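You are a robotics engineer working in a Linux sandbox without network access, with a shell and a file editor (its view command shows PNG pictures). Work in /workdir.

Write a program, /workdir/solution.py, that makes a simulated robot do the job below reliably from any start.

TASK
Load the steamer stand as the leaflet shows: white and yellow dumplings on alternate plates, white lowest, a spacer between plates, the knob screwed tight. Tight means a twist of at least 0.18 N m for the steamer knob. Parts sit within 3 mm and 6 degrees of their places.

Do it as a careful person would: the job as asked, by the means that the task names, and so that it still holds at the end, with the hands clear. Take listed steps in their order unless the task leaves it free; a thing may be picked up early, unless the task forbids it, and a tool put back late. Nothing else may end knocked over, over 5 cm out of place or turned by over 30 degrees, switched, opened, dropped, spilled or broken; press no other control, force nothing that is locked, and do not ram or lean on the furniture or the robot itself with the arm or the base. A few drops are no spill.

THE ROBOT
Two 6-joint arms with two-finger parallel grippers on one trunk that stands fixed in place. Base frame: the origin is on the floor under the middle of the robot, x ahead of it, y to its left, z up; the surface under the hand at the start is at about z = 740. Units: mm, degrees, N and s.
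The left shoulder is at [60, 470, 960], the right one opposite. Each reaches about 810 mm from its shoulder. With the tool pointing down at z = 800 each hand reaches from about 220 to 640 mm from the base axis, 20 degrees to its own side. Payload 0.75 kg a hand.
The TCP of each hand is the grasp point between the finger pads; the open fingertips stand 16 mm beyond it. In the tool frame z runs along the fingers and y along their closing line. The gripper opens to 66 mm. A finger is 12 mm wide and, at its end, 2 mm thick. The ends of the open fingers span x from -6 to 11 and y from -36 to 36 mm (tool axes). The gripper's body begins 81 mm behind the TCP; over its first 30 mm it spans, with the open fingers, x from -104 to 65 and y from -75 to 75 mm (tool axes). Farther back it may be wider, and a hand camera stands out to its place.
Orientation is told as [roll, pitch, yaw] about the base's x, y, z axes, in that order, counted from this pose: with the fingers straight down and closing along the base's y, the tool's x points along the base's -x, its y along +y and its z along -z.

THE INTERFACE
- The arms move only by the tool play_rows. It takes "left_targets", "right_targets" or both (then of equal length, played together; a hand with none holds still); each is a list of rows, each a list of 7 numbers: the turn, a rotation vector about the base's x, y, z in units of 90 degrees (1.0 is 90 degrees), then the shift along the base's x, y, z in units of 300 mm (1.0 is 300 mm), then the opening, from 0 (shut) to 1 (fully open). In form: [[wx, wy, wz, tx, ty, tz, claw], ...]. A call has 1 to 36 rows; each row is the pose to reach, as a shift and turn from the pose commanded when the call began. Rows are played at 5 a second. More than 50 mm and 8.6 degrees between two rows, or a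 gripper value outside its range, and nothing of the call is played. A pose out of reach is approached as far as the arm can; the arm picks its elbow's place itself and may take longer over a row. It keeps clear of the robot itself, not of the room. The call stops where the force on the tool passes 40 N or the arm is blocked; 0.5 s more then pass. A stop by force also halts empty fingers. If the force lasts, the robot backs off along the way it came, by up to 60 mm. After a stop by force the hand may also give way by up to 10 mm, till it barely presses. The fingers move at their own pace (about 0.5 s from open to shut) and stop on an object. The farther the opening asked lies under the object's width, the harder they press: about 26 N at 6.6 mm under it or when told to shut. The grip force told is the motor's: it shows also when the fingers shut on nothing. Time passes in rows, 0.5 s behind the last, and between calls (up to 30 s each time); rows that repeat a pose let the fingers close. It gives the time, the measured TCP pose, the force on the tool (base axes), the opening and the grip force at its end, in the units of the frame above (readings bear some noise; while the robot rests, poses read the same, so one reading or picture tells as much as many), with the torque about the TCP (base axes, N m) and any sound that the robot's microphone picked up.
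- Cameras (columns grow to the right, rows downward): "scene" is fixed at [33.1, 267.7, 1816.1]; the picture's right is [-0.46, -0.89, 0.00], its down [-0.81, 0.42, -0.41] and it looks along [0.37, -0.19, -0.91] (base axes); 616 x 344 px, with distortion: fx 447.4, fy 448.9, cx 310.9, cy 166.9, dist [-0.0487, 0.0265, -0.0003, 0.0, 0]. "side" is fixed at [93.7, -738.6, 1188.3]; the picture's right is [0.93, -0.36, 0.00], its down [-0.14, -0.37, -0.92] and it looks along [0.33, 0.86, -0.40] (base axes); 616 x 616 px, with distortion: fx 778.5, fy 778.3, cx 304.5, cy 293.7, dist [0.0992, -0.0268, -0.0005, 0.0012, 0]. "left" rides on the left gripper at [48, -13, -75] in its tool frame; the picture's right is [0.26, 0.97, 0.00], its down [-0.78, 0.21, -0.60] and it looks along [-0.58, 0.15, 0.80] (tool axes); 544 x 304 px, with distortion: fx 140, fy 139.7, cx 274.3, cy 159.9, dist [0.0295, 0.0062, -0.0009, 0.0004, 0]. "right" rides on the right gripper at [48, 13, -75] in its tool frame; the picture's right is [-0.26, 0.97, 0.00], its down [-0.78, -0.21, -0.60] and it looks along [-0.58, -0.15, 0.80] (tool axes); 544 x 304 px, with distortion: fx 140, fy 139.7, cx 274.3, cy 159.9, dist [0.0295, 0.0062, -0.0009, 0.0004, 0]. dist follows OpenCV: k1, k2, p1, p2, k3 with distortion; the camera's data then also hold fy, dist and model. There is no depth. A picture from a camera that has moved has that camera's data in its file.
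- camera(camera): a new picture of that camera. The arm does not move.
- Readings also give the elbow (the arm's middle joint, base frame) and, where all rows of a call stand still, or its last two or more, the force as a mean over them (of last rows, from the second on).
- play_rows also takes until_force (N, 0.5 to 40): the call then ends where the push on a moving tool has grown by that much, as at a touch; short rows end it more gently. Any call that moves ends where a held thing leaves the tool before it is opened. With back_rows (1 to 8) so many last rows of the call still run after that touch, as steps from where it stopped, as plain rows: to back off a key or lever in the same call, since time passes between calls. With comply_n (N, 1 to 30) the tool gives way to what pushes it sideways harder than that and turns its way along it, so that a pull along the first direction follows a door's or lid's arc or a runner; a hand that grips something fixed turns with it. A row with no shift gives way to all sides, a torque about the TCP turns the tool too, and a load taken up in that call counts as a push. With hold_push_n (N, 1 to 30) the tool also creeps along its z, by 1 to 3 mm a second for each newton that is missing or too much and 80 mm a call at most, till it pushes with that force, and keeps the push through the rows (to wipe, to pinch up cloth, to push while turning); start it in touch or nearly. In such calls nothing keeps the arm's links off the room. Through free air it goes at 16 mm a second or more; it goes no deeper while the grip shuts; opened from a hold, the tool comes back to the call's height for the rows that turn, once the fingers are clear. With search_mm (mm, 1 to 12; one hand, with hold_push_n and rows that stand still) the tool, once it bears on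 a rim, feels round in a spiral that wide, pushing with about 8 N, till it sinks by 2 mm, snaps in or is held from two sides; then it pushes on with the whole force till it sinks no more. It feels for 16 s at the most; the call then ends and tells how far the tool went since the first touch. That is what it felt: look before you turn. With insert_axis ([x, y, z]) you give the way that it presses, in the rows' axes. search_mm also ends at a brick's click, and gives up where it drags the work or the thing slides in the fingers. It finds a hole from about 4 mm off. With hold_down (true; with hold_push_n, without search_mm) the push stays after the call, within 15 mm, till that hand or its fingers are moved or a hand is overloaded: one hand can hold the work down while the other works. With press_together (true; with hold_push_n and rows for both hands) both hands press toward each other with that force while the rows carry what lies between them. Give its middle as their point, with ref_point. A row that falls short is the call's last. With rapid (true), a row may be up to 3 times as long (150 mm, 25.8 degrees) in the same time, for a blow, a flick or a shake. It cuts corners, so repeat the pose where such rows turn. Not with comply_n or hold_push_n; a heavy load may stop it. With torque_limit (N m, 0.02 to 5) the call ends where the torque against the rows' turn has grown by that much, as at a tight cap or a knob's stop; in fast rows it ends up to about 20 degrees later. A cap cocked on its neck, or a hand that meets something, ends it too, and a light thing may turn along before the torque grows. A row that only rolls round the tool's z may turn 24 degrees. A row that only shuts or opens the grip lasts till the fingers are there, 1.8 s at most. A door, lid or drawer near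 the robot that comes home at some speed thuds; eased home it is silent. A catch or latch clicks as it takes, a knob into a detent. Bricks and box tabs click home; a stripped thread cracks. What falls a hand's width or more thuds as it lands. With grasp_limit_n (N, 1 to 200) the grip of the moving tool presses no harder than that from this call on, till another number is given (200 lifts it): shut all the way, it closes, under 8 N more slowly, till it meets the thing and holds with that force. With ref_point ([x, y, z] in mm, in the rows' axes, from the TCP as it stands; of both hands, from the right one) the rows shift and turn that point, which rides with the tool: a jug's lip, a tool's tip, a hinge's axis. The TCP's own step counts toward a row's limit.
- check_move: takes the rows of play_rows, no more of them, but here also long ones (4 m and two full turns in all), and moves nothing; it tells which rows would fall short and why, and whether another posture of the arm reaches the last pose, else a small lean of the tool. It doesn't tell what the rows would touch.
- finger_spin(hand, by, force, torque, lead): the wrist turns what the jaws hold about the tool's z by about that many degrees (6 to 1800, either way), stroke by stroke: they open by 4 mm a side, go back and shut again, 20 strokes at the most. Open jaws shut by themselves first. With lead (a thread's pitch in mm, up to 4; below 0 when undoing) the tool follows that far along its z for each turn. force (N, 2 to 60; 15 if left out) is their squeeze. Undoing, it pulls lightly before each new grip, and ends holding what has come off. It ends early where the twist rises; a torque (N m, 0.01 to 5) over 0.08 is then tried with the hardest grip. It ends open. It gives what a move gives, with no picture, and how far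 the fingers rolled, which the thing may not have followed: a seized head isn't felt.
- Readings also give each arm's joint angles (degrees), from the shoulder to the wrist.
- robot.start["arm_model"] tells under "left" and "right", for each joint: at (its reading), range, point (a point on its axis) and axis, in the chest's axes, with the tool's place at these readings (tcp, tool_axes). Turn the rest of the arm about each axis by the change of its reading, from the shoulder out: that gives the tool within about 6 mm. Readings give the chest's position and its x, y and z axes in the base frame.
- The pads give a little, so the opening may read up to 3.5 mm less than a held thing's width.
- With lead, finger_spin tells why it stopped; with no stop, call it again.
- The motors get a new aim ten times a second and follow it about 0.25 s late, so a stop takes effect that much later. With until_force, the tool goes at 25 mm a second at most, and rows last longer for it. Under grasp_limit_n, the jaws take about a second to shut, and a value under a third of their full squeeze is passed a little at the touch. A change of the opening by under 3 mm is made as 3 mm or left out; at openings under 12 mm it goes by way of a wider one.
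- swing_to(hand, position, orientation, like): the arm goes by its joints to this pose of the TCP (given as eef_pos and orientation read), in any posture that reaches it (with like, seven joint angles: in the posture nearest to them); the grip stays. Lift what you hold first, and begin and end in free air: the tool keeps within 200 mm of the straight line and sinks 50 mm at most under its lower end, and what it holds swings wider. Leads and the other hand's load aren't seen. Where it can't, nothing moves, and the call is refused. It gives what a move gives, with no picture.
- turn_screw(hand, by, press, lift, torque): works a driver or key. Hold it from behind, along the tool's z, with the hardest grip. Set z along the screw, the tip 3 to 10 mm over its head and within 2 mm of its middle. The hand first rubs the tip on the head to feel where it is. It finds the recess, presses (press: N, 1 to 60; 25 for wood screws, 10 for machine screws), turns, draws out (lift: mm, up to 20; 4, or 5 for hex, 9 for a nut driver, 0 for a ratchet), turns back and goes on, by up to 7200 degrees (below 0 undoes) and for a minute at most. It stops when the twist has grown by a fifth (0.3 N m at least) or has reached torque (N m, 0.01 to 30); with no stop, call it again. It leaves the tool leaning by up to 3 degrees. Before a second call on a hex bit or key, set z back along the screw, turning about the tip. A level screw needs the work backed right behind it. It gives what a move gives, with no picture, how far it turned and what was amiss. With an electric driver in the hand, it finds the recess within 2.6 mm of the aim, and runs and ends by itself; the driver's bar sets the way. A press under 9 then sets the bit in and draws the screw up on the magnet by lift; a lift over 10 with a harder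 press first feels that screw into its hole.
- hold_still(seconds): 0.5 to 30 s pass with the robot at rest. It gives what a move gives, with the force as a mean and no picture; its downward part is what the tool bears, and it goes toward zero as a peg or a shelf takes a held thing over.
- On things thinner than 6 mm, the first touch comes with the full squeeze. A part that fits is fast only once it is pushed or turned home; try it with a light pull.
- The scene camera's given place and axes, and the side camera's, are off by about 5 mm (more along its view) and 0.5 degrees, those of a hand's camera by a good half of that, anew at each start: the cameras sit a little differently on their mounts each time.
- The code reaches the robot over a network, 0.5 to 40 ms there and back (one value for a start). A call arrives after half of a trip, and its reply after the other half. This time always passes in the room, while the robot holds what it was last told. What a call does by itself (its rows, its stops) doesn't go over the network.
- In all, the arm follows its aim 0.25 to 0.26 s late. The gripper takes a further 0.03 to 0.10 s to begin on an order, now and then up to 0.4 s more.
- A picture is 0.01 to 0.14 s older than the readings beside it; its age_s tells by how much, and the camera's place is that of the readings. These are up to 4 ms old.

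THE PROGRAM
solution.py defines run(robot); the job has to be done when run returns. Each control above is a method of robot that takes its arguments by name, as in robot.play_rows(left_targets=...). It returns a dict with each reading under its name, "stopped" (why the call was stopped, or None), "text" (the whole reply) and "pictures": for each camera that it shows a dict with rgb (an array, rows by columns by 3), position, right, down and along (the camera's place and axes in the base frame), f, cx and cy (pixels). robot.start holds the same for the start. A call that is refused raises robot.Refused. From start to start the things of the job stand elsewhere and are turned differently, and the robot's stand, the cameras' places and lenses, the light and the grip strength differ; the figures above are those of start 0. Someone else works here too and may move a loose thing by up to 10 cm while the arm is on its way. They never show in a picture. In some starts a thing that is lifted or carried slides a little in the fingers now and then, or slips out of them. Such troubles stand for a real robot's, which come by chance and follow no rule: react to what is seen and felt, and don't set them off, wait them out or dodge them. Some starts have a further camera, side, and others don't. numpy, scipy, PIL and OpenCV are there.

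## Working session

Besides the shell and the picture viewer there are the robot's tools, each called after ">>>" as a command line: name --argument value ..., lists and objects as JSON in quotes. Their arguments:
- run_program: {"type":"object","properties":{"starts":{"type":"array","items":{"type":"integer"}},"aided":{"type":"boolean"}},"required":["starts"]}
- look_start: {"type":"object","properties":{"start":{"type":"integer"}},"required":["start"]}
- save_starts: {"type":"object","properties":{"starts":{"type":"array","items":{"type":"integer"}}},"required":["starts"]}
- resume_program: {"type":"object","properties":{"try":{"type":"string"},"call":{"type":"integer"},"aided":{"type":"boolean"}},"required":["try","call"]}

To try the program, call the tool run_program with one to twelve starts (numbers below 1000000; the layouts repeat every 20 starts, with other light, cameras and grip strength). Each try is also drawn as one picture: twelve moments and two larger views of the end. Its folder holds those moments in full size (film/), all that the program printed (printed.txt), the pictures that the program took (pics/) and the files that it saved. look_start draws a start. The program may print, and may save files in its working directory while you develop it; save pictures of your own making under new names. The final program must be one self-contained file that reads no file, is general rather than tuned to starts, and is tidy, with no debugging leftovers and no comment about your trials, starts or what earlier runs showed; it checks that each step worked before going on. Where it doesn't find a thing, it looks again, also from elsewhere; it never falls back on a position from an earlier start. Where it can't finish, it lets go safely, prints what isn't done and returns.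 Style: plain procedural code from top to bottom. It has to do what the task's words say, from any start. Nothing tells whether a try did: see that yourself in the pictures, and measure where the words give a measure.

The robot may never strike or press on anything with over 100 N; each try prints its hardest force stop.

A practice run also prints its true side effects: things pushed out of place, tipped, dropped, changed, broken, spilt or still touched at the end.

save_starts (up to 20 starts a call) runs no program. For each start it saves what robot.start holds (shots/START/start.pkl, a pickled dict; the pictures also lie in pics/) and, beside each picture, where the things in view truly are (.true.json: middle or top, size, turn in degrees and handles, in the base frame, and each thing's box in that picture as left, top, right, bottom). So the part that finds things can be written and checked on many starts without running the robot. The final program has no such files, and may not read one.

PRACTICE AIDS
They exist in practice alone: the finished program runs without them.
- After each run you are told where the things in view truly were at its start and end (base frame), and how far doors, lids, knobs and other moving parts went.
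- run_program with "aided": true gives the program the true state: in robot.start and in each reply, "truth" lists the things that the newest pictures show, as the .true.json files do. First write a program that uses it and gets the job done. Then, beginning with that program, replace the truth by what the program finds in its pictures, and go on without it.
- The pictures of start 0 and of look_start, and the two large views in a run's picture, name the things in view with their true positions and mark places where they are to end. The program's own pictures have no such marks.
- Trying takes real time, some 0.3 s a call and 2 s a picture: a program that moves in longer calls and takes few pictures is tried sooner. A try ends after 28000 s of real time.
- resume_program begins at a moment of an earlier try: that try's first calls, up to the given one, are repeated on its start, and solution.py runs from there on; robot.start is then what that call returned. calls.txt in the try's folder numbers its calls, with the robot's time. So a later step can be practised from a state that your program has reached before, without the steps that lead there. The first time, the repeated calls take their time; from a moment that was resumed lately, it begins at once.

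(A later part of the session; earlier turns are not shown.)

>>> run_program --starts '[80,81,82,84,85,87,90,95,98,99,137,157]'

```text
start 80: the program ran to its end; ended at 978 s after 673 calls; force stops 0; side effects: none; picture: runs/038_start80/film.png
truly, at the start (base frame, mm): steamer stand middle [384.0, 64.0, 826.0], turned -95.0 degrees; steamer plate middle [266.0, 275.0, 754.0], turned -90.0 degrees; white dumpling middle [351.0, -130.0, 759.0], turned 5.0 degrees; white dumpling middle [330.0, -186.0, 759.0], turned 31.0 degrees; white dumpling middle [308.0, -239.0, 759.0], turned -72.0 degrees; brass spacer middle [286.0, 122.0, 750.0], turned -115.0 degrees; steamer plate middle [457.0, 266.0, 754.0], turned -60.0 degrees; yellow dumpling middle [457.0, -170.0, 759.0], turned -18.0 degrees; yellow dumpling middle [437.0, -223.0, 759.0], turned -177.0 degrees; yellow dumpling middle [417.0, -279.0, 759.0], turned 103.0 degrees; brass spacer middle [272.0, 78.0, 750.0], turned -75.0 degrees; steamer plate middle [258.0, 474.0, 754.0], turned -40.0 degrees; white dumpling middle [404.0, -151.0, 759.0], turned -142.0 degrees; white dumpling middle [383.0, -203.0, 759.0], turned -8.0 degrees; white dumpling middle [363.0, -257.0, 759.0], turned 32.0 degrees; brass spacer middle [308.0, -52.0, 750.0], turned -90.0 degrees
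truly, at the end (base frame, mm): steamer stand middle [385.0, 55.0, 826.0], turned -94.0 degrees; steamer plate middle [385.0, 55.0, 805.0], turned 178.0 degrees; white dumpling middle [387.0, 98.0, 768.0], turned -30.0 degrees; white dumpling middle [348.0, 35.0, 768.0], turned -9.0 degrees; white dumpling middle [422.0, 34.0, 852.0], turned -131.0 degrees; brass spacer middle [385.0, 55.0, 788.0], turned -95.0 degrees; steamer plate middle [385.0, 55.0, 763.0], turned -122.0 degrees; yellow dumpling middle [423.0, 76.0, 810.0], turned 4.0 degrees; yellow dumpling middle [350.0, 79.0, 810.0], turned -107.0 degrees; yellow dumpling middle [350.0, 78.0, 894.0], turned -169.0 degrees; brass spacer middle [385.0, 55.0, 830.0], turned -96.0 degrees; steamer plate middle [385.0, 55.0, 847.0], turned 119.0 degrees; white dumpling middle [423.0, 33.0, 768.0], turned -161.0 degrees; white dumpling middle [385.0, 98.0, 852.0], turned -69.0 degrees; white dumpling middle [347.0, 35.0, 852.0], turned -19.0 degrees; brass spacer middle [385.0, 55.0, 872.0], turned -134.0 degrees
The steamer is loaded and its knob is tight.
calls 674 pics 147 cpu 67

start 81: the program ran to its end; ended at 1363 s after 904 calls; force stops 0; side effects: none; picture: runs/038_start81/film.png
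truly, at the start (base frame, mm): steamer stand middle [471.0, 15.0, 826.0], turned -74.0 degrees; steamer plate middle [308.0, 213.0, 754.0], turned -85.0 degrees; white dumpling middle [326.0, -208.0, 759.0], turned 31.0 degrees; white dumpling middle [333.0, -268.0, 759.0], turned 57.0 degrees; white dumpling middle [337.0, -324.0, 759.0], turned -45.0 degrees; brass spacer middle [324.0, -8.0, 750.0], turned -126.0 degrees; steamer plate middle [508.0, 229.0, 754.0], turned -71.0 degrees; yellow dumpling middle [438.0, -196.0, 759.0], turned 9.0 degrees; yellow dumpling middle [445.0, -252.0, 759.0], turned -150.0 degrees; yellow dumpling middle [452.0, -311.0, 759.0], turned 129.0 degrees; brass spacer middle [278.0, 60.0, 750.0], turned -67.0 degrees; steamer plate middle [316.0, 405.0, 754.0], turned -40.0 degrees; white dumpling middle [382.0, -203.0, 759.0], turned -115.0 degrees; white dumpling middle [388.0, -259.0, 759.0], turned 19.0 degrees; white dumpling middle [394.0, -316.0, 759.0], turned 59.0 degrees; brass spacer middle [269.0, 20.0, 750.0], turned -89.0 degrees
truly, at the end (base frame, mm): steamer stand middle [414.0, -73.0, 826.0], turned -71.0 degrees; steamer plate middle [414.0, -73.0, 763.0], turned -12.0 degrees; white dumpling middle [448.0, -102.0, 768.0], turned -28.0 degrees; white dumpling middle [424.0, -32.0, 852.0], turned -52.0 degrees; white dumpling middle [373.0, -87.0, 852.0], turned 56.0 degrees; brass spacer middle [415.0, -73.0, 788.0], turned -105.0 degrees; steamer plate middle [415.0, -73.0, 847.0], turned -132.0 degrees; yellow dumpling middle [384.0, -45.0, 810.0], turned 30.0 degrees; yellow dumpling middle [405.0, -116.0, 810.0], turned -140.0 degrees; yellow dumpling middle [383.0, -46.0, 894.0], turned -167.0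 degrees; brass spacer middle [415.0, -73.0, 872.0], turned -78.0 degrees; steamer plate middle [415.0, -73.0, 805.0], turned 46.0 degrees; white dumpling middle [425.0, -31.0, 768.0], turned -72.0 degrees; white dumpling middle [374.0, -88.0, 768.0], turned 58.0 degrees; white dumpling middle [445.0, -102.0, 852.0], turned -34.0 degrees; brass spacer middle [415.0, -73.0, 830.0], turned -106.0 degrees
Mishap: the yellow dumpling is not where it should be.
Mishap: the plate is not where it should be.
Mishap: the plate slipped out of the fingers.
Mishap: the plate jams on the rod.
The steamer is loaded and its knob is tight.
calls 905 pics 204 cpu 84

start 82: the program ran to its end; ended at 1212 s after 868 calls; force stops 0; side effects: none; picture: runs/038_start82/film.png
truly, at the start (base frame, mm): steamer stand middle [516.0, 1.0, 826.0], turned -98.0 degrees; steamer plate middle [366.0, 225.0, 754.0], turned -90.0 degrees; white dumpling middle [351.0, -174.0, 759.0], turned 19.0 degrees; white dumpling middle [345.0, -233.0, 759.0], turned 46.0 degrees; white dumpling middle [338.0, -289.0, 759.0], turned -57.0 degrees; brass spacer middle [285.0, 110.0, 750.0], turned -59.0 degrees; steamer plate middle [569.0, 211.0, 754.0], turned -72.0 degrees; yellow dumpling middle [463.0, -185.0, 759.0], turned -3.0 degrees; yellow dumpling middle [458.0, -241.0, 759.0], turned -162.0 degrees; yellow dumpling middle [453.0, -300.0, 759.0], turned 117.0 degrees; brass spacer middle [358.0, 76.0, 750.0], turned -88.0 degrees; steamer plate middle [366.0, 405.0, 754.0], turned -40.0 degrees; white dumpling middle [407.0, -180.0, 759.0], turned -127.0 degrees; white dumpling middle [401.0, -236.0, 759.0], turned 7.0 degrees; white dumpling middle [395.0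, -293.0, 759.0], turned 47.0 degrees; brass spacer middle [393.0, -90.0, 750.0], turned 170.0 degrees
truly, at the end (base frame, mm): steamer stand middle [403.0, -58.0, 826.0], turned -99.0 degrees; steamer plate middle [403.0, -58.0, 847.0], turned -67.0 degrees; white dumpling middle [368.0, -32.0, 768.0], turned 66.0 degrees; white dumpling middle [442.0, -41.0, 852.0], turned 114.0 degrees; white dumpling middle [369.0, -32.0, 852.0], turned 23.0 degrees; brass spacer middle [403.0, -58.0, 788.0], turned 23.0 degrees; steamer plate middle [403.0, -58.0, 805.0], turned -126.0 degrees; yellow dumpling middle [408.0, -15.0, 810.0], turned -22.0 degrees; yellow dumpling middle [364.0, -77.0, 810.0], turned -128.0 degrees; yellow dumpling middle [437.0, -83.0, 894.0], turned -171.0 degrees; brass spacer middle [403.0, -58.0, 830.0], turned -108.0 degrees; steamer plate middle [403.0, -58.0, 763.0], turned 174.0 degrees; white dumpling middle [443.0, -41.0, 768.0], turned -114.0 degrees; white dumpling middle [398.0, -102.0, 768.0], turned -21.0 degrees; white dumpling middle [396.0, -101.0, 852.0], turned -25.0 degrees; brass spacer middle [403.0, -58.0, 872.0], turned -113.0 degrees
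The steamer is loaded and its knob is tight.
calls 869 pics 185 cpu 75

start 84: the program ran to its end; ended at 1249 s after 859 calls; force stops 0; side effects: none; picture: runs/038_start84/film.png
truly, at the start (base frame, mm): steamer stand middle [448.0, -59.0, 826.0], turned -116.0 degrees; steamer plate middle [316.0, 175.0, 754.0], turned -90.0 degrees; white dumpling middle [341.0, -274.0, 759.0], turned 29.0 degrees; white dumpling middle [345.0, -334.0, 759.0], turned 55.0 degrees; white dumpling middle [348.0, -391.0, 759.0], turned -47.0 degrees; brass spacer middle [264.0, 66.0, 750.0], turned -61.0 degrees; steamer plate middle [527.0, 185.0, 754.0], turned -82.0 degrees; yellow dumpling middle [453.0, -266.0, 759.0], turned 7.0 degrees; yellow dumpling middle [458.0, -322.0, 759.0], turned -152.0 degrees; yellow dumpling middle [463.0, -381.0, 759.0], turned 127.0 degrees; brass spacer middle [254.0, 2.0, 750.0], turned -88.0 degrees; steamer plate middle [316.0, 355.0, 754.0], turned -40.0 degrees; white dumpling middle [397.0, -271.0, 759.0], turned -117.0 degrees; white dumpling middle [401.0, -327.0, 759.0], turned 17.0 degrees; white dumpling middle [405.0, -384.0, 759.0], turned 57.0 degrees; brass spacer middle [236.0, -40.0, 750.0], turned -65.0 degrees
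truly, at the end (base frame, mm): steamer stand middle [424.0, -86.0, 826.0], turned -116.0 degrees; steamer plate middle [424.0, -87.0, 889.0], turned -14.0 degrees; white dumpling middle [393.0, -56.0, 768.0], turned 105.0 degrees; white dumpling middle [466.0, -75.0, 852.0], turned 163.0 degrees; white dumpling middle [414.0, -128.0, 853.0], turned -129.0 degrees; brass spacer middle [424.0, -86.0, 788.0], turned -63.0 degrees; steamer plate middle [424.0, -87.0, 805.0], turned -135.0 degrees; yellow dumpling middle [435.0, -46.0, 810.0], turned 18.0 degrees; yellow dumpling middle [382.0, -98.0, 810.0], turned -116.0 degrees; yellow dumpling middle [456.0, -116.0, 894.0], turned -160.0 degrees; brass spacer middle [424.0, -87.0, 830.0], turned -120.0 degrees; steamer plate middle [424.0, -86.0, 763.0], turned 165.0 degrees; white dumpling middle [465.0, -74.0, 768.0], turned 1.0 degrees; white dumpling middle [413.0, -128.0, 769.0], turned -15.0 degrees; white dumpling middle [392.0, -58.0, 852.0], turned 135.0 degrees; brass spacer middle [424.0, -86.0, 872.0], turned -107.0 degrees
Mishap: the plate is not where it should be.
The steamer is loaded and its knob is tight.
calls 860 pics 187 cpu 76

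start 85: the program ran to its end; ended at 1132 s after 781 calls; force stops 0; side effects: none; picture: runs/038_start85/film.png
truly, at the start (base frame, mm): steamer stand middle [520.0, 22.0, 826.0], turned -86.0 degrees; steamer plate middle [366.0, 225.0, 754.0], turned -90.0 degrees; white dumpling middle [379.0, -214.0, 759.0], turned 23.0 degrees; white dumpling middle [376.0, -273.0, 759.0], turned 49.0 degrees; white dumpling middle [372.0, -330.0, 759.0], turned -54.0 degrees; brass spacer middle [397.0, 38.0, 750.0], turned -69.0 degrees; steamer plate middle [561.0, 222.0, 754.0], turned -75.0 degrees; yellow dumpling middle [492.0, -219.0, 759.0], turned 0.0 degrees; yellow dumpling middle [489.0, -275.0, 759.0], turned -159.0 degrees; yellow dumpling middle [487.0, -334.0, 759.0], turned 121.0 degrees; brass spacer middle [414.0, 94.0, 750.0], turned -77.0 degrees; steamer plate middle [366.0, 405.0, 754.0], turned -40.0 degrees; white dumpling middle [435.0, -217.0, 759.0], turned -124.0 degrees; white dumpling middle [432.0, -273.0, 759.0], turned 10.0 degrees; white dumpling middle [429.0, -330.0, 759.0], turned 50.0 degrees; brass spacer middle [329.0, 57.0, 750.0], turned -82.0 degrees
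truly, at the end (base frame, mm): steamer stand middle [412.0, -74.0, 826.0], turned -90.0 degrees; steamer plate middle [412.0, -74.0, 847.0], turned 167.0 degrees; white dumpling middle [380.0, -46.0, 768.0], turned 72.0 degrees; white dumpling middle [450.0, -64.0, 852.0], turned 117.0 degrees; white dumpling middle [379.0, -47.0, 852.0], turned 34.0 degrees; brass spacer middle [413.0, -74.0, 788.0], turned -89.0 degrees; steamer plate middle [412.0, -74.0, 805.0], turned -131.0 degrees; yellow dumpling middle [419.0, -35.0, 810.0], turned 4.0 degrees; yellow dumpling middle [372.0, -88.0, 810.0], turned -123.0 degrees; yellow dumpling middle [441.0, -103.0, 894.0], turned 158.0 degrees; brass spacer middle [412.0, -74.0, 872.0], turned -118.0 degrees; steamer plate middle [412.0, -74.0, 763.0], turned 168.0 degrees; white dumpling middle [452.0, -62.0, 768.0], turned -115.0 degrees; white dumpling middle [403.0, -116.0, 768.0], turned -21.0 degrees; white dumpling middle [402.0, -115.0, 852.0], turned 129.0 degrees; brass spacer middle [412.0, -74.0, 830.0], turned -109.0 degrees
The steamer is loaded and its knob is tight.
calls 782 pics 171 cpu 70

start 87: the program ran to its end; ended at 1202 s after 856 calls; force stops 0; side effects: none; picture: runs/038_start87/film.png
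truly, at the start (base frame, mm): steamer stand middle [489.0, 14.0, 826.0], turned -72.0 degrees; steamer plate middle [366.0, 225.0, 754.0], turned -90.0 degrees; white dumpling middle [331.0, -194.0, 759.0], turned 33.0 degrees; white dumpling middle [340.0, -253.0, 759.0], turned 59.0 degrees; white dumpling middle [346.0, -310.0, 759.0], turned -43.0 degrees; brass spacer middle [301.0, 84.0, 750.0], turned -90.0 degrees; steamer plate middle [548.0, 225.0, 754.0], turned -65.0 degrees; yellow dumpling middle [443.0, -178.0, 759.0], turned 11.0 degrees; yellow dumpling middle [451.0, -234.0, 759.0], turned -149.0 degrees; yellow dumpling middle [460.0, -293.0, 759.0], turned 131.0 degrees; brass spacer middle [372.0, 111.0, 750.0], turned -11.0 degrees; steamer plate middle [365.0, 442.0, 754.0], turned -40.0 degrees; white dumpling middle [387.0, -187.0, 759.0], turned -114.0 degrees; white dumpling middle [395.0, -243.0, 759.0], turned 21.0 degrees; white dumpling middle [402.0, -300.0, 759.0], turned 60.0 degrees; brass spacer middle [359.0, 26.0, 750.0], turned 64.0 degrees
truly, at the end (base frame, mm): steamer stand middle [391.0, -59.0, 826.0], turned -74.0 degrees; steamer plate middle [391.0, -59.0, 847.0], turned 169.0 degrees; white dumpling middle [359.0, -32.0, 768.0], turned 85.0 degrees; white dumpling middle [432.0, -45.0, 852.0], turned 137.0 degrees; white dumpling middle [381.0, -101.0, 852.0], turned -126.0 degrees; brass spacer middle [392.0, -59.0, 788.0], turned -109.0 degrees; steamer plate middle [391.0, -59.0, 805.0], turned -129.0 degrees; yellow dumpling middle [398.0, -18.0, 810.0], turned -112.0 degrees; yellow dumpling middle [351.0, -76.0, 810.0], turned -129.0 degrees; yellow dumpling middle [425.0, -86.0, 894.0], turned 179.0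 degrees; brass spacer middle [391.0, -59.0, 872.0], turned -86.0 degrees; steamer plate middle [392.0, -59.0, 763.0], turned 170.0 degrees; white dumpling middle [431.0, -44.0, 768.0], turned -113.0 degrees; white dumpling middle [385.0, -99.0, 768.0], turned -2.0 degrees; white dumpling middle [359.0, -31.0, 852.0], turned 131.0 degrees; brass spacer middle [391.0, -59.0, 830.0], turned 23.0 degrees
The steamer is loaded and its knob is tight.
calls 857 pics 188 cpu 75

start 90: the program ran to its end; ended at 1234 s after 813 calls; force stops 0; side effects: none; picture: runs/038_start90/film.png
truly, at the start (base frame, mm): steamer stand middle [572.0, 56.0, 826.0], turned -89.0 degrees; steamer plate middle [416.0, 275.0, 754.0], turned -90.0 degrees; white dumpling middle [498.0, -120.0, 759.0], turned 15.0 degrees; white dumpling middle [487.0, -179.0, 759.0], turned 41.0 degrees; white dumpling middle [475.0, -234.0, 759.0], turned -62.0 degrees; brass spacer middle [339.0, 162.0, 750.0], turned -101.0 degrees; steamer plate middle [605.0, 241.0, 754.0], turned -66.0 degrees; yellow dumpling middle [609.0, -140.0, 759.0], turned -7.0 degrees; yellow dumpling middle [599.0, -196.0, 759.0], turned -167.0 degrees; yellow dumpling middle [589.0, -254.0, 759.0], turned 113.0 degrees; brass spacer middle [441.0, 122.0, 750.0], turned -91.0 degrees; steamer plate middle [413.0, 476.0, 754.0], turned -38.0 degrees; white dumpling middle [553.0, -131.0, 759.0], turned -132.0 degrees; white dumpling middle [542.0, -186.0, 759.0], turned 2.0 degrees; white dumpling middle [532.0, -242.0, 759.0], turned 42.0 degrees; brass spacer middle [368.0, 96.0, 750.0], turned -101.0 degrees
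truly, at the end (base frame, mm): steamer stand middle [381.0, -48.0, 826.0], turned -104.0 degrees; steamer plate middle [382.0, -48.0, 889.0], turned 167.0 degrees; white dumpling middle [390.0, -5.0, 768.0], turned -11.0 degrees; white dumpling middle [412.0, -79.0, 768.0], turned 43.0 degrees; white dumpling middle [341.0, -61.0, 768.0], turned -34.0 degrees; brass spacer middle [382.0, -48.0, 872.0], turned -60.0 degrees; steamer plate middle [381.0, -48.0, 805.0], turned 167.0 degrees; yellow dumpling middle [423.0, -34.0, 810.0], turned 47.0 degrees; yellow dumpling middle [350.0, -20.0, 810.0], turned -160.0 degrees; yellow dumpling middle [372.0, -90.0, 810.0], turned 138.0 degrees; brass spacer middle [382.0, -48.0, 830.0], turned -77.0 degrees; steamer plate middle [382.0, -48.0, 763.0], turned 107.0 degrees; white dumpling middle [390.0, -5.0, 852.0], turned -118.0 degrees; white dumpling middle [412.0, -77.0, 852.0], turned 17.0 degrees; white dumpling middle [340.0, -61.0, 852.0], turned 74.0 degrees; brass spacer middle [382.0, -48.0, 788.0], turned -96.0 degrees
Mishap: the stand has been moved.
Mishap: the plate sits too badly in the fingers.
The steamer is loaded and its knob is tight.
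calls 814 pics 182 cpu 75

start 95: the program ran to its end; ended at 1181 s after 821 calls; force stops 0; side effects: none; picture: runs/038_start95/film.png
truly, at the start (base frame, mm): steamer stand middle [550.0, 32.0, 826.0], turned -81.0 degrees; steamer plate middle [416.0, 225.0, 754.0], turned -90.0 degrees; white dumpling middle [455.0, -188.0, 759.0], turned 14.0 degrees; white dumpling middle [443.0, -246.0, 759.0], turned 40.0 degrees; white dumpling middle [430.0, -301.0, 759.0], turned -63.0 degrees; brass spacer middle [369.0, 123.0, 750.0], turned 159.0 degrees; steamer plate middle [604.0, 220.0, 754.0], turned -71.0 degrees; yellow dumpling middle [565.0, -210.0, 759.0], turned -9.0 degrees; yellow dumpling middle [554.0, -266.0, 759.0], turned -168.0 degrees; yellow dumpling middle [543.0, -324.0, 759.0], turned 112.0 degrees; brass spacer middle [440.0, -78.0, 750.0], turned -110.0 degrees; steamer plate middle [415.0, 429.0, 754.0], turned -45.0 degrees; white dumpling middle [510.0, -200.0, 759.0], turned -133.0 degrees; white dumpling middle [498.0, -255.0, 759.0], turned 1.0 degrees; white dumpling middle [486.0, -311.0, 759.0], turned 41.0 degrees; brass spacer middle [424.0, 23.0, 750.0], turned -63.0 degrees
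truly, at the end (base frame, mm): steamer stand middle [394.0, -62.0, 826.0], turned -79.0 degrees; steamer plate middle [394.0, -62.0, 763.0], turned -126.0 degrees; white dumpling middle [399.0, -19.0, 768.0], turned 24.0 degrees; white dumpling middle [353.0, -81.0, 768.0], turned 63.0 degrees; white dumpling middle [428.0, -85.0, 852.0], turned -124.0 degrees; brass spacer middle [394.0, -62.0, 872.0], turned 109.0 degrees; steamer plate middle [394.0, -62.0, 847.0], turned -125.0 degrees; yellow dumpling middle [433.0, -44.0, 810.0], turned 40.0 degrees; yellow dumpling middle [360.0, -36.0, 810.0], turned -143.0 degrees; yellow dumpling middle [359.0, -38.0, 894.0], turned 151.0 degrees; brass spacer middle [394.0, -62.0, 788.0], turned -125.0 degrees; steamer plate middle [394.0, -62.0, 805.0], turned 173.0 degrees; white dumpling middle [428.0, -89.0, 768.0], turned -122.0 degrees; white dumpling middle [398.0, -20.0, 852.0], turned 0.0 degrees; white dumpling middle [355.0, -82.0, 852.0], turned 70.0 degrees; brass spacer middle [394.0, -62.0, 830.0], turned -81.0 degrees
The steamer is loaded and its knob is tight.
calls 822 pics 177 cpu 72

start 98: the program ran to its end; ended at 1231 s after 852 calls; force stops 0; side effects: none; picture: runs/038_start98/film.png
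truly, at the start (base frame, mm): steamer stand middle [484.0, -33.0, 826.0], turned -100.0 degrees; steamer plate middle [316.0, 175.0, 754.0], turned -90.0 degrees; white dumpling middle [392.0, -216.0, 759.0], turned 32.0 degrees; white dumpling middle [399.0, -276.0, 759.0], turned 58.0 degrees; white dumpling middle [404.0, -332.0, 759.0], turned -44.0 degrees; brass spacer middle [250.0, 35.0, 750.0], turned 132.0 degrees; steamer plate middle [503.0, 172.0, 754.0], turned -64.0 degrees; yellow dumpling middle [504.0, -203.0, 759.0], turned 10.0 degrees; yellow dumpling middle [511.0, -259.0, 759.0], turned -150.0 degrees; yellow dumpling middle [518.0, -318.0, 759.0], turned 130.0 degrees; brass spacer middle [356.0, -40.0, 750.0], turned -46.0 degrees; steamer plate middle [316.0, 355.0, 754.0], turned -40.0 degrees; white dumpling middle [448.0, -210.0, 759.0], turned -115.0 degrees; white dumpling middle [454.0, -266.0, 759.0], turned 20.0 degrees; white dumpling middle [460.0, -323.0, 759.0], turned 59.0 degrees; brass spacer middle [326.0, -87.0, 750.0], turned -146.0 degrees
truly, at the end (base frame, mm): steamer stand middle [424.0, -90.0, 826.0], turned -95.0 degrees; steamer plate middle [424.0, -90.0, 805.0], turned -19.0 degrees; white dumpling middle [396.0, -59.0, 768.0], turned 76.0 degrees; white dumpling middle [467.0, -84.0, 852.0], turned 125.0 degrees; white dumpling middle [408.0, -130.0, 852.0], turned -161.0 degrees; brass spacer middle [424.0, -90.0, 872.0], turned 100.0 degrees; steamer plate middle [424.0, -90.0, 889.0], turned -140.0 degrees; yellow dumpling middle [452.0, -124.0, 810.0], turned 17.0 degrees; yellow dumpling middle [439.0, -53.0, 810.0], turned -151.0 degrees; yellow dumpling middle [452.0, -122.0, 894.0], turned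 166.0 degrees; brass spacer middle [424.0, -90.0, 788.0], turned -38.0 degrees; steamer plate middle [424.0, -90.0, 763.0], turned 161.0 degrees; white dumpling middle [465.0, -82.0, 768.0], turned -106.0 degrees; white dumpling middle [408.0, -132.0, 768.0], turned 51.0 degrees; white dumpling middle [397.0, -59.0, 852.0], turned 119.0 degrees; brass spacer middle [424.0, -90.0, 830.0], turned 173.0 degrees
Mishap: the white dumpling slipped out of the fingers.
The steamer is loaded and its knob is tight.
calls 853 pics 185 cpu 83

start 99: the program ran to its end; ended at 1271 s after 839 calls; force stops 0; side effects: none; picture: runs/038_start99/film.png
truly, at the start (base frame, mm): steamer stand middle [514.0, 45.0, 826.0], turned -102.0 degrees; steamer plate middle [360.0, 263.0, 754.0], turned -92.0 degrees; white dumpling middle [371.0, -128.0, 759.0], turned 4.0 degrees; white dumpling middle [349.0, -184.0, 759.0], turned 30.0 degrees; white dumpling middle [328.0, -237.0, 759.0], turned -72.0 degrees; brass spacer middle [382.0, 66.0, 750.0], turned -129.0 degrees; steamer plate middle [547.0, 264.0, 754.0], turned -70.0 degrees; yellow dumpling middle [476.0, -169.0, 759.0], turned -18.0 degrees; yellow dumpling middle [456.0, -222.0, 759.0], turned -177.0 degrees; yellow dumpling middle [436.0, -277.0, 759.0], turned 102.0 degrees; brass spacer middle [384.0, 112.0, 750.0], turned -93.0 degrees; steamer plate middle [353.0, 468.0, 754.0], turned -40.0 degrees; white dumpling middle [423.0, -149.0, 759.0], turned -142.0 degrees; white dumpling middle [403.0, -202.0, 759.0], turned -8.0 degrees; white dumpling middle [382.0, -255.0, 759.0], turned 32.0 degrees; brass spacer middle [390.0, -32.0, 750.0], turned -83.0 degrees
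truly, at the end (base frame, mm): steamer stand middle [339.0, 16.0, 826.0], turned -102.0 degrees; steamer plate middle [339.0, 16.0, 763.0], turned -60.0 degrees; white dumpling middle [378.0, 39.0, 768.0], turned -46.0 degrees; white dumpling middle [377.0, 36.0, 852.0], turned 103.0 degrees; white dumpling middle [302.0, 37.0, 852.0], turned 20.0 degrees; brass spacer middle [339.0, 16.0, 872.0], turned -129.0 degrees; steamer plate middle [339.0, 16.0, 805.0], turned -121.0 degrees; yellow dumpling middle [341.0, 58.0, 810.0], turned -10.0 degrees; yellow dumpling middle [376.0, -6.0, 810.0], turned 172.0 degrees; yellow dumpling middle [374.0, -5.0, 894.0], turned 32.0 degrees; brass spacer middle [339.0, 16.0, 788.0], turned -79.0 degrees; steamer plate middle [339.0, 16.0, 847.0], turned 179.0 degrees; white dumpling middle [339.0, -27.0, 768.0], turned -122.0 degrees; white dumpling middle [303.0, 38.0, 768.0], turned -67.0 degrees; white dumpling middle [338.0, -26.0, 852.0], turned -10.0 degrees; brass spacer middle [339.0, 16.0, 830.0], turned -83.0 degrees
Mishap: the spacer is not where it should be.
Mishap: the hand does not get where it should.
The steamer is loaded and its knob is tight.
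calls 840 pics 184 cpu 84

start 137: the program ran to its end; ended at 1351 s after 948 calls; force stops 0; side effects: none; picture: runs/038_start137/film.png
truly, at the start (base frame, mm): steamer stand middle [566.0, -9.0, 826.0], turned -89.0 degrees; steamer plate middle [416.0, 175.0, 754.0], turned -90.0 degrees; white dumpling middle [478.0, -149.0, 759.0], turned 27.0 degrees; white dumpling middle [480.0, -209.0, 759.0], turned 53.0 degrees; white dumpling middle [481.0, -265.0, 759.0], turned -49.0 degrees; brass spacer middle [462.0, -64.0, 750.0], turned -65.0 degrees; steamer plate middle [594.0, 171.0, 754.0], turned -70.0 degrees; yellow dumpling middle [591.0, -145.0, 759.0], turned 5.0 degrees; yellow dumpling middle [593.0, -201.0, 759.0], turned -155.0 degrees; yellow dumpling middle [596.0, -260.0, 759.0], turned 125.0 degrees; brass spacer middle [359.0, 19.0, 750.0], turned -61.0 degrees; steamer plate middle [416.0, 355.0, 754.0], turned -40.0 degrees; white dumpling middle [535.0, -148.0, 759.0], turned -119.0 degrees; white dumpling middle [536.0, -204.0, 759.0], turned 15.0 degrees; white dumpling middle [538.0, -261.0, 759.0], turned 55.0 degrees; brass spacer middle [452.0, 25.0, 750.0], turned -125.0 degrees
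truly, at the end (base frame, mm): steamer stand middle [390.0, -49.0, 826.0], turned -92.0 degrees; steamer plate middle [390.0, -49.0, 763.0], turned -136.0 degrees; white dumpling middle [401.0, -7.0, 768.0], turned 31.0 degrees; white dumpling middle [348.0, -60.0, 768.0], turned 86.0 degrees; white dumpling middle [419.0, -81.0, 852.0], turned -33.0 degrees; brass spacer middle [390.0, -49.0, 788.0], turned -137.0 degrees; steamer plate middle [390.0, -49.0, 889.0], turned -77.0 degrees; yellow dumpling middle [432.0, -38.0, 810.0], turned 112.0 degrees; yellow dumpling middle [361.0, -19.0, 810.0], turned -129.0 degrees; yellow dumpling middle [361.0, -17.0, 894.0], turned 163.0 degrees; brass spacer middle [390.0, -49.0, 872.0], turned -46.0 degrees; steamer plate middle [390.0, -49.0, 805.0], turned 164.0 degrees; white dumpling middle [420.0, -81.0, 768.0], turned -108.0 degrees; white dumpling middle [403.0, -9.0, 852.0], turned 41.0 degrees; white dumpling middle [348.0, -59.0, 852.0], turned 79.0 degrees; brass spacer middle [390.0, -49.0, 830.0], turned -121.0 degrees
Mishap: the plate jams on the rod.
The steamer is loaded and its knob is tight.
calls 949 pics 207 cpu 75

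start 157: the program ran to its end; ended at 1321 s after 875 calls; force stops 0; side effects: none; picture: runs/038_start157/film.png
truly, at the start (base frame, mm): steamer stand middle [566.0, -9.0, 826.0], turned -89.0 degrees; steamer plate middle [416.0, 175.0, 754.0], turned -90.0 degrees; white dumpling middle [478.0, -149.0, 759.0], turned 27.0 degrees; white dumpling middle [480.0, -209.0, 759.0], turned 53.0 degrees; white dumpling middle [481.0, -265.0, 759.0], turned -49.0 degrees; brass spacer middle [462.0, -64.0, 750.0], turned -65.0 degrees; steamer plate middle [594.0, 171.0, 754.0], turned -70.0 degrees; yellow dumpling middle [591.0, -144.0, 759.0], turned 5.0 degrees; yellow dumpling middle [593.0, -201.0, 759.0], turned -155.0 degrees; yellow dumpling middle [596.0, -260.0, 759.0], turned 125.0 degrees; brass spacer middle [359.0, 19.0, 750.0], turned -61.0 degrees; steamer plate middle [416.0, 355.0, 754.0], turned -40.0 degrees; white dumpling middle [535.0, -147.0, 759.0], turned -119.0 degrees; white dumpling middle [536.0, -204.0, 759.0], turned 15.0 degrees; white dumpling middle [538.0, -261.0, 759.0], turned 55.0 degrees; brass spacer middle [452.0, 25.0, 750.0], turned -125.0 degrees
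truly, at the end (base frame, mm): steamer stand middle [391.0, -42.0, 826.0], turned -91.0 degrees; steamer plate middle [391.0, -42.0, 763.0], turned -138.0 degrees; white dumpling middle [419.0, -73.0, 768.0], turned 37.0 degrees; white dumpling middle [403.0, 0.0, 768.0], turned 55.0 degrees; white dumpling middle [419.0, -72.0, 852.0], turned -21.0 degrees; brass spacer middle [392.0, -42.0, 788.0], turned -74.0 degrees; steamer plate middle [391.0, -41.0, 889.0], turned -80.0 degrees; yellow dumpling middle [434.0, -31.0, 810.0], turned 106.0 degrees; yellow dumpling middle [362.0, -10.0, 810.0], turned -136.0 degrees; yellow dumpling middle [363.0, -10.0, 894.0], turned 163.0 degrees; brass spacer middle [391.0, -41.0, 872.0], turned -40.0 degrees; steamer plate middle [391.0, -41.0, 805.0], turned 42.0 degrees; white dumpling middle [349.0, -51.0, 768.0], turned -130.0 degrees; white dumpling middle [404.0, 0.0, 852.0], turned 42.0 degrees; white dumpling middle [348.0, -51.0, 852.0], turned 84.0 degrees; brass spacer middle [391.0, -41.0, 830.0], turned -127.0 degrees
Mishap: the plate is not where it should be.
Mishap: the plate slipped out of the fingers.
Mishap: the plate slipped out of the fingers.
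The steamer is loaded and its knob is tight.
calls 876 pics 199 cpu 77
```

```bash
cd /workdir && ls && ls runs | tail -15 && for d in runs/038_*; do echo == $d; grep -i -E "screwed|tight|twist" $d/trace.txt $d/printed.txt 2>/dev/null | tail -3; done
```

```text
dev
final.py
lib0.py
mk.sh
pics
runs
shots
solution.py
src
start0
v
035_start117
036_start77
037_start77
038_start137
038_start157
038_start80
038_start81
038_start82
038_start84
038_start85
038_start87
038_start90
038_start95
038_start98
038_start99
== runs/038_start137
runs/038_start137/trace.txt:  screwed 1875 0.40 0.36 [387.51 -55.76 934.74] [6.2, 7.5, 10.8] 26.4
runs/038_start137/trace.txt:The steamer is loaded and its knob is tight.
runs/038_start137/printed.txt:The steamer is loaded and its knob is tight.
== runs/038_start157
runs/038_start157/trace.txt:  screwed 1875 0.31 0.27 [391.   -48.46 933.56] [-9.9, -15.7, 0.9] 26.3
runs/038_start157/trace.txt:The steamer is loaded and its knob is tight.
runs/038_start157/printed.txt:The steamer is loaded and its knob is tight.
== runs/038_start80
runs/038_start80/trace.txt:  screwed 1899 0.27 0.21 [387.31  53.96 936.25] [-1.6, -0.5, 9.8] 26.4
runs/038_start80/trace.txt:The steamer is loaded and its knob is tight.
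runs/038_start80/printed.txt:The steamer is loaded and its knob is tight.
== runs/038_start81
runs/038_start81/trace.txt:  screwed 1868 0.33 0.28 [407.69 -69.66 931.76] [8.1, 9.3, 14.5] 26.4
runs/038_start81/trace.txt:The steamer is loaded and its knob is tight.
runs/038_start81/printed.txt:The steamer is loaded and its knob is tight.
== runs/038_start82
runs/038_start82/trace.txt:  screwed 1875 0.34 0.29 [398.58 -58.8  934.74] [-5.0, -7.7, 5.3] 26.3
runs/038_start82/trace.txt:The steamer is loaded and its knob is tight.
runs/038_start82/printed.txt:The steamer is loaded and its knob is tight.
== runs/038_start84
runs/038_start84/trace.txt:  screwed 1867 0.32 0.29 [426.45 -85.87 931.33] [-5.4, -6.0, 9.2] 26.5
runs/038_start84/trace.txt:The steamer is loaded and its knob is tight.
runs/038_start84/printed.txt:The steamer is loaded and its knob is tight.
== runs/038_start85
runs/038_start85/trace.txt:  screwed 1875 0.36 0.32 [416.14 -73.41 935.43] [-7.4, -7.4, 8.8] 26.2
runs/038_start85/trace.txt:The steamer is loaded and its knob is tight.
runs/038_start85/printed.txt:The steamer is loaded and its knob is tight.
== runs/038_start87
runs/038_start87/trace.txt:  screwed 1875 0.32 0.27 [399.5  -58.31 935.24] [-3.9, -5.3, 11.3] 26.3
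runs/038_start87/trace.txt:The steamer is loaded and its knob is tight.
runs/038_start87/printed.txt:The steamer is loaded and its knob is tight.
== runs/038_start90
runs/038_start90/trace.txt:  screwed 1883 0.43 0.37 [381.73 -45.94 934.26] [1.3, 0.0, 11.3] 26.4
runs/038_start90/trace.txt:The steamer is loaded and its knob is tight.
runs/038_start90/printed.txt:The steamer is loaded and its knob is tight.
== runs/038_start95
runs/038_start95/trace.txt:  screwed 1876 0.38 0.31 [397.7  -62.78 933.35] [-7.8, -13.3, 7.2] 26.4
runs/038_start95/trace.txt:The steamer is loaded and its knob is tight.
runs/038_start95/printed.txt:The steamer is loaded and its knob is tight.
== runs/038_start98
runs/038_start98/trace.txt:  screwed 1875 0.31 0.27 [422.45 -92.08 931.6 ] [13.1, 12.4, 10.8] 26.4
runs/038_start98/trace.txt:The steamer is loaded and its knob is tight.
runs/038_start98/printed.txt:The steamer is loaded and its knob is tight.
== runs/038_start99
runs/038_start99/trace.txt:  screwed 1883 0.32 0.28 [338.02  15.22 931.43] [1.5, -2.7, 11.8] 26.4
runs/038_start99/trace.txt:The steamer is loaded and its knob is tight.
runs/038_start99/printed.txt:The steamer is loaded and its knob is tight.
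```

```bash
cd /workdir && cat final.py && wc -l src/* && diff -r src dev/src_038 && echo same
```

```text
import glob, re
text = "".join(open(f).read().strip("\n") + "\n\n\n" for f in sorted(glob.glob("/workdir/src/p*.py")))
text = "\n".join(l for l in text.split("\n") if not l.endswith("# DEBUG"))
text = re.sub(r"\n{4,}", "\n\n\n", text).rstrip("\n") + "\n"
open("/workdir/solution.py", "w").write(text)
  100 src/p0_head.py
  175 src/p1_geom.py
  241 src/p2_vision.py
  314 src/p3_find.py
  128 src/p4_motion.py
  218 src/p5_plan.py
  190 src/p6_survey.py
  304 src/p7_skills.py
  351 src/p8_job.py
 2021 total
same
```

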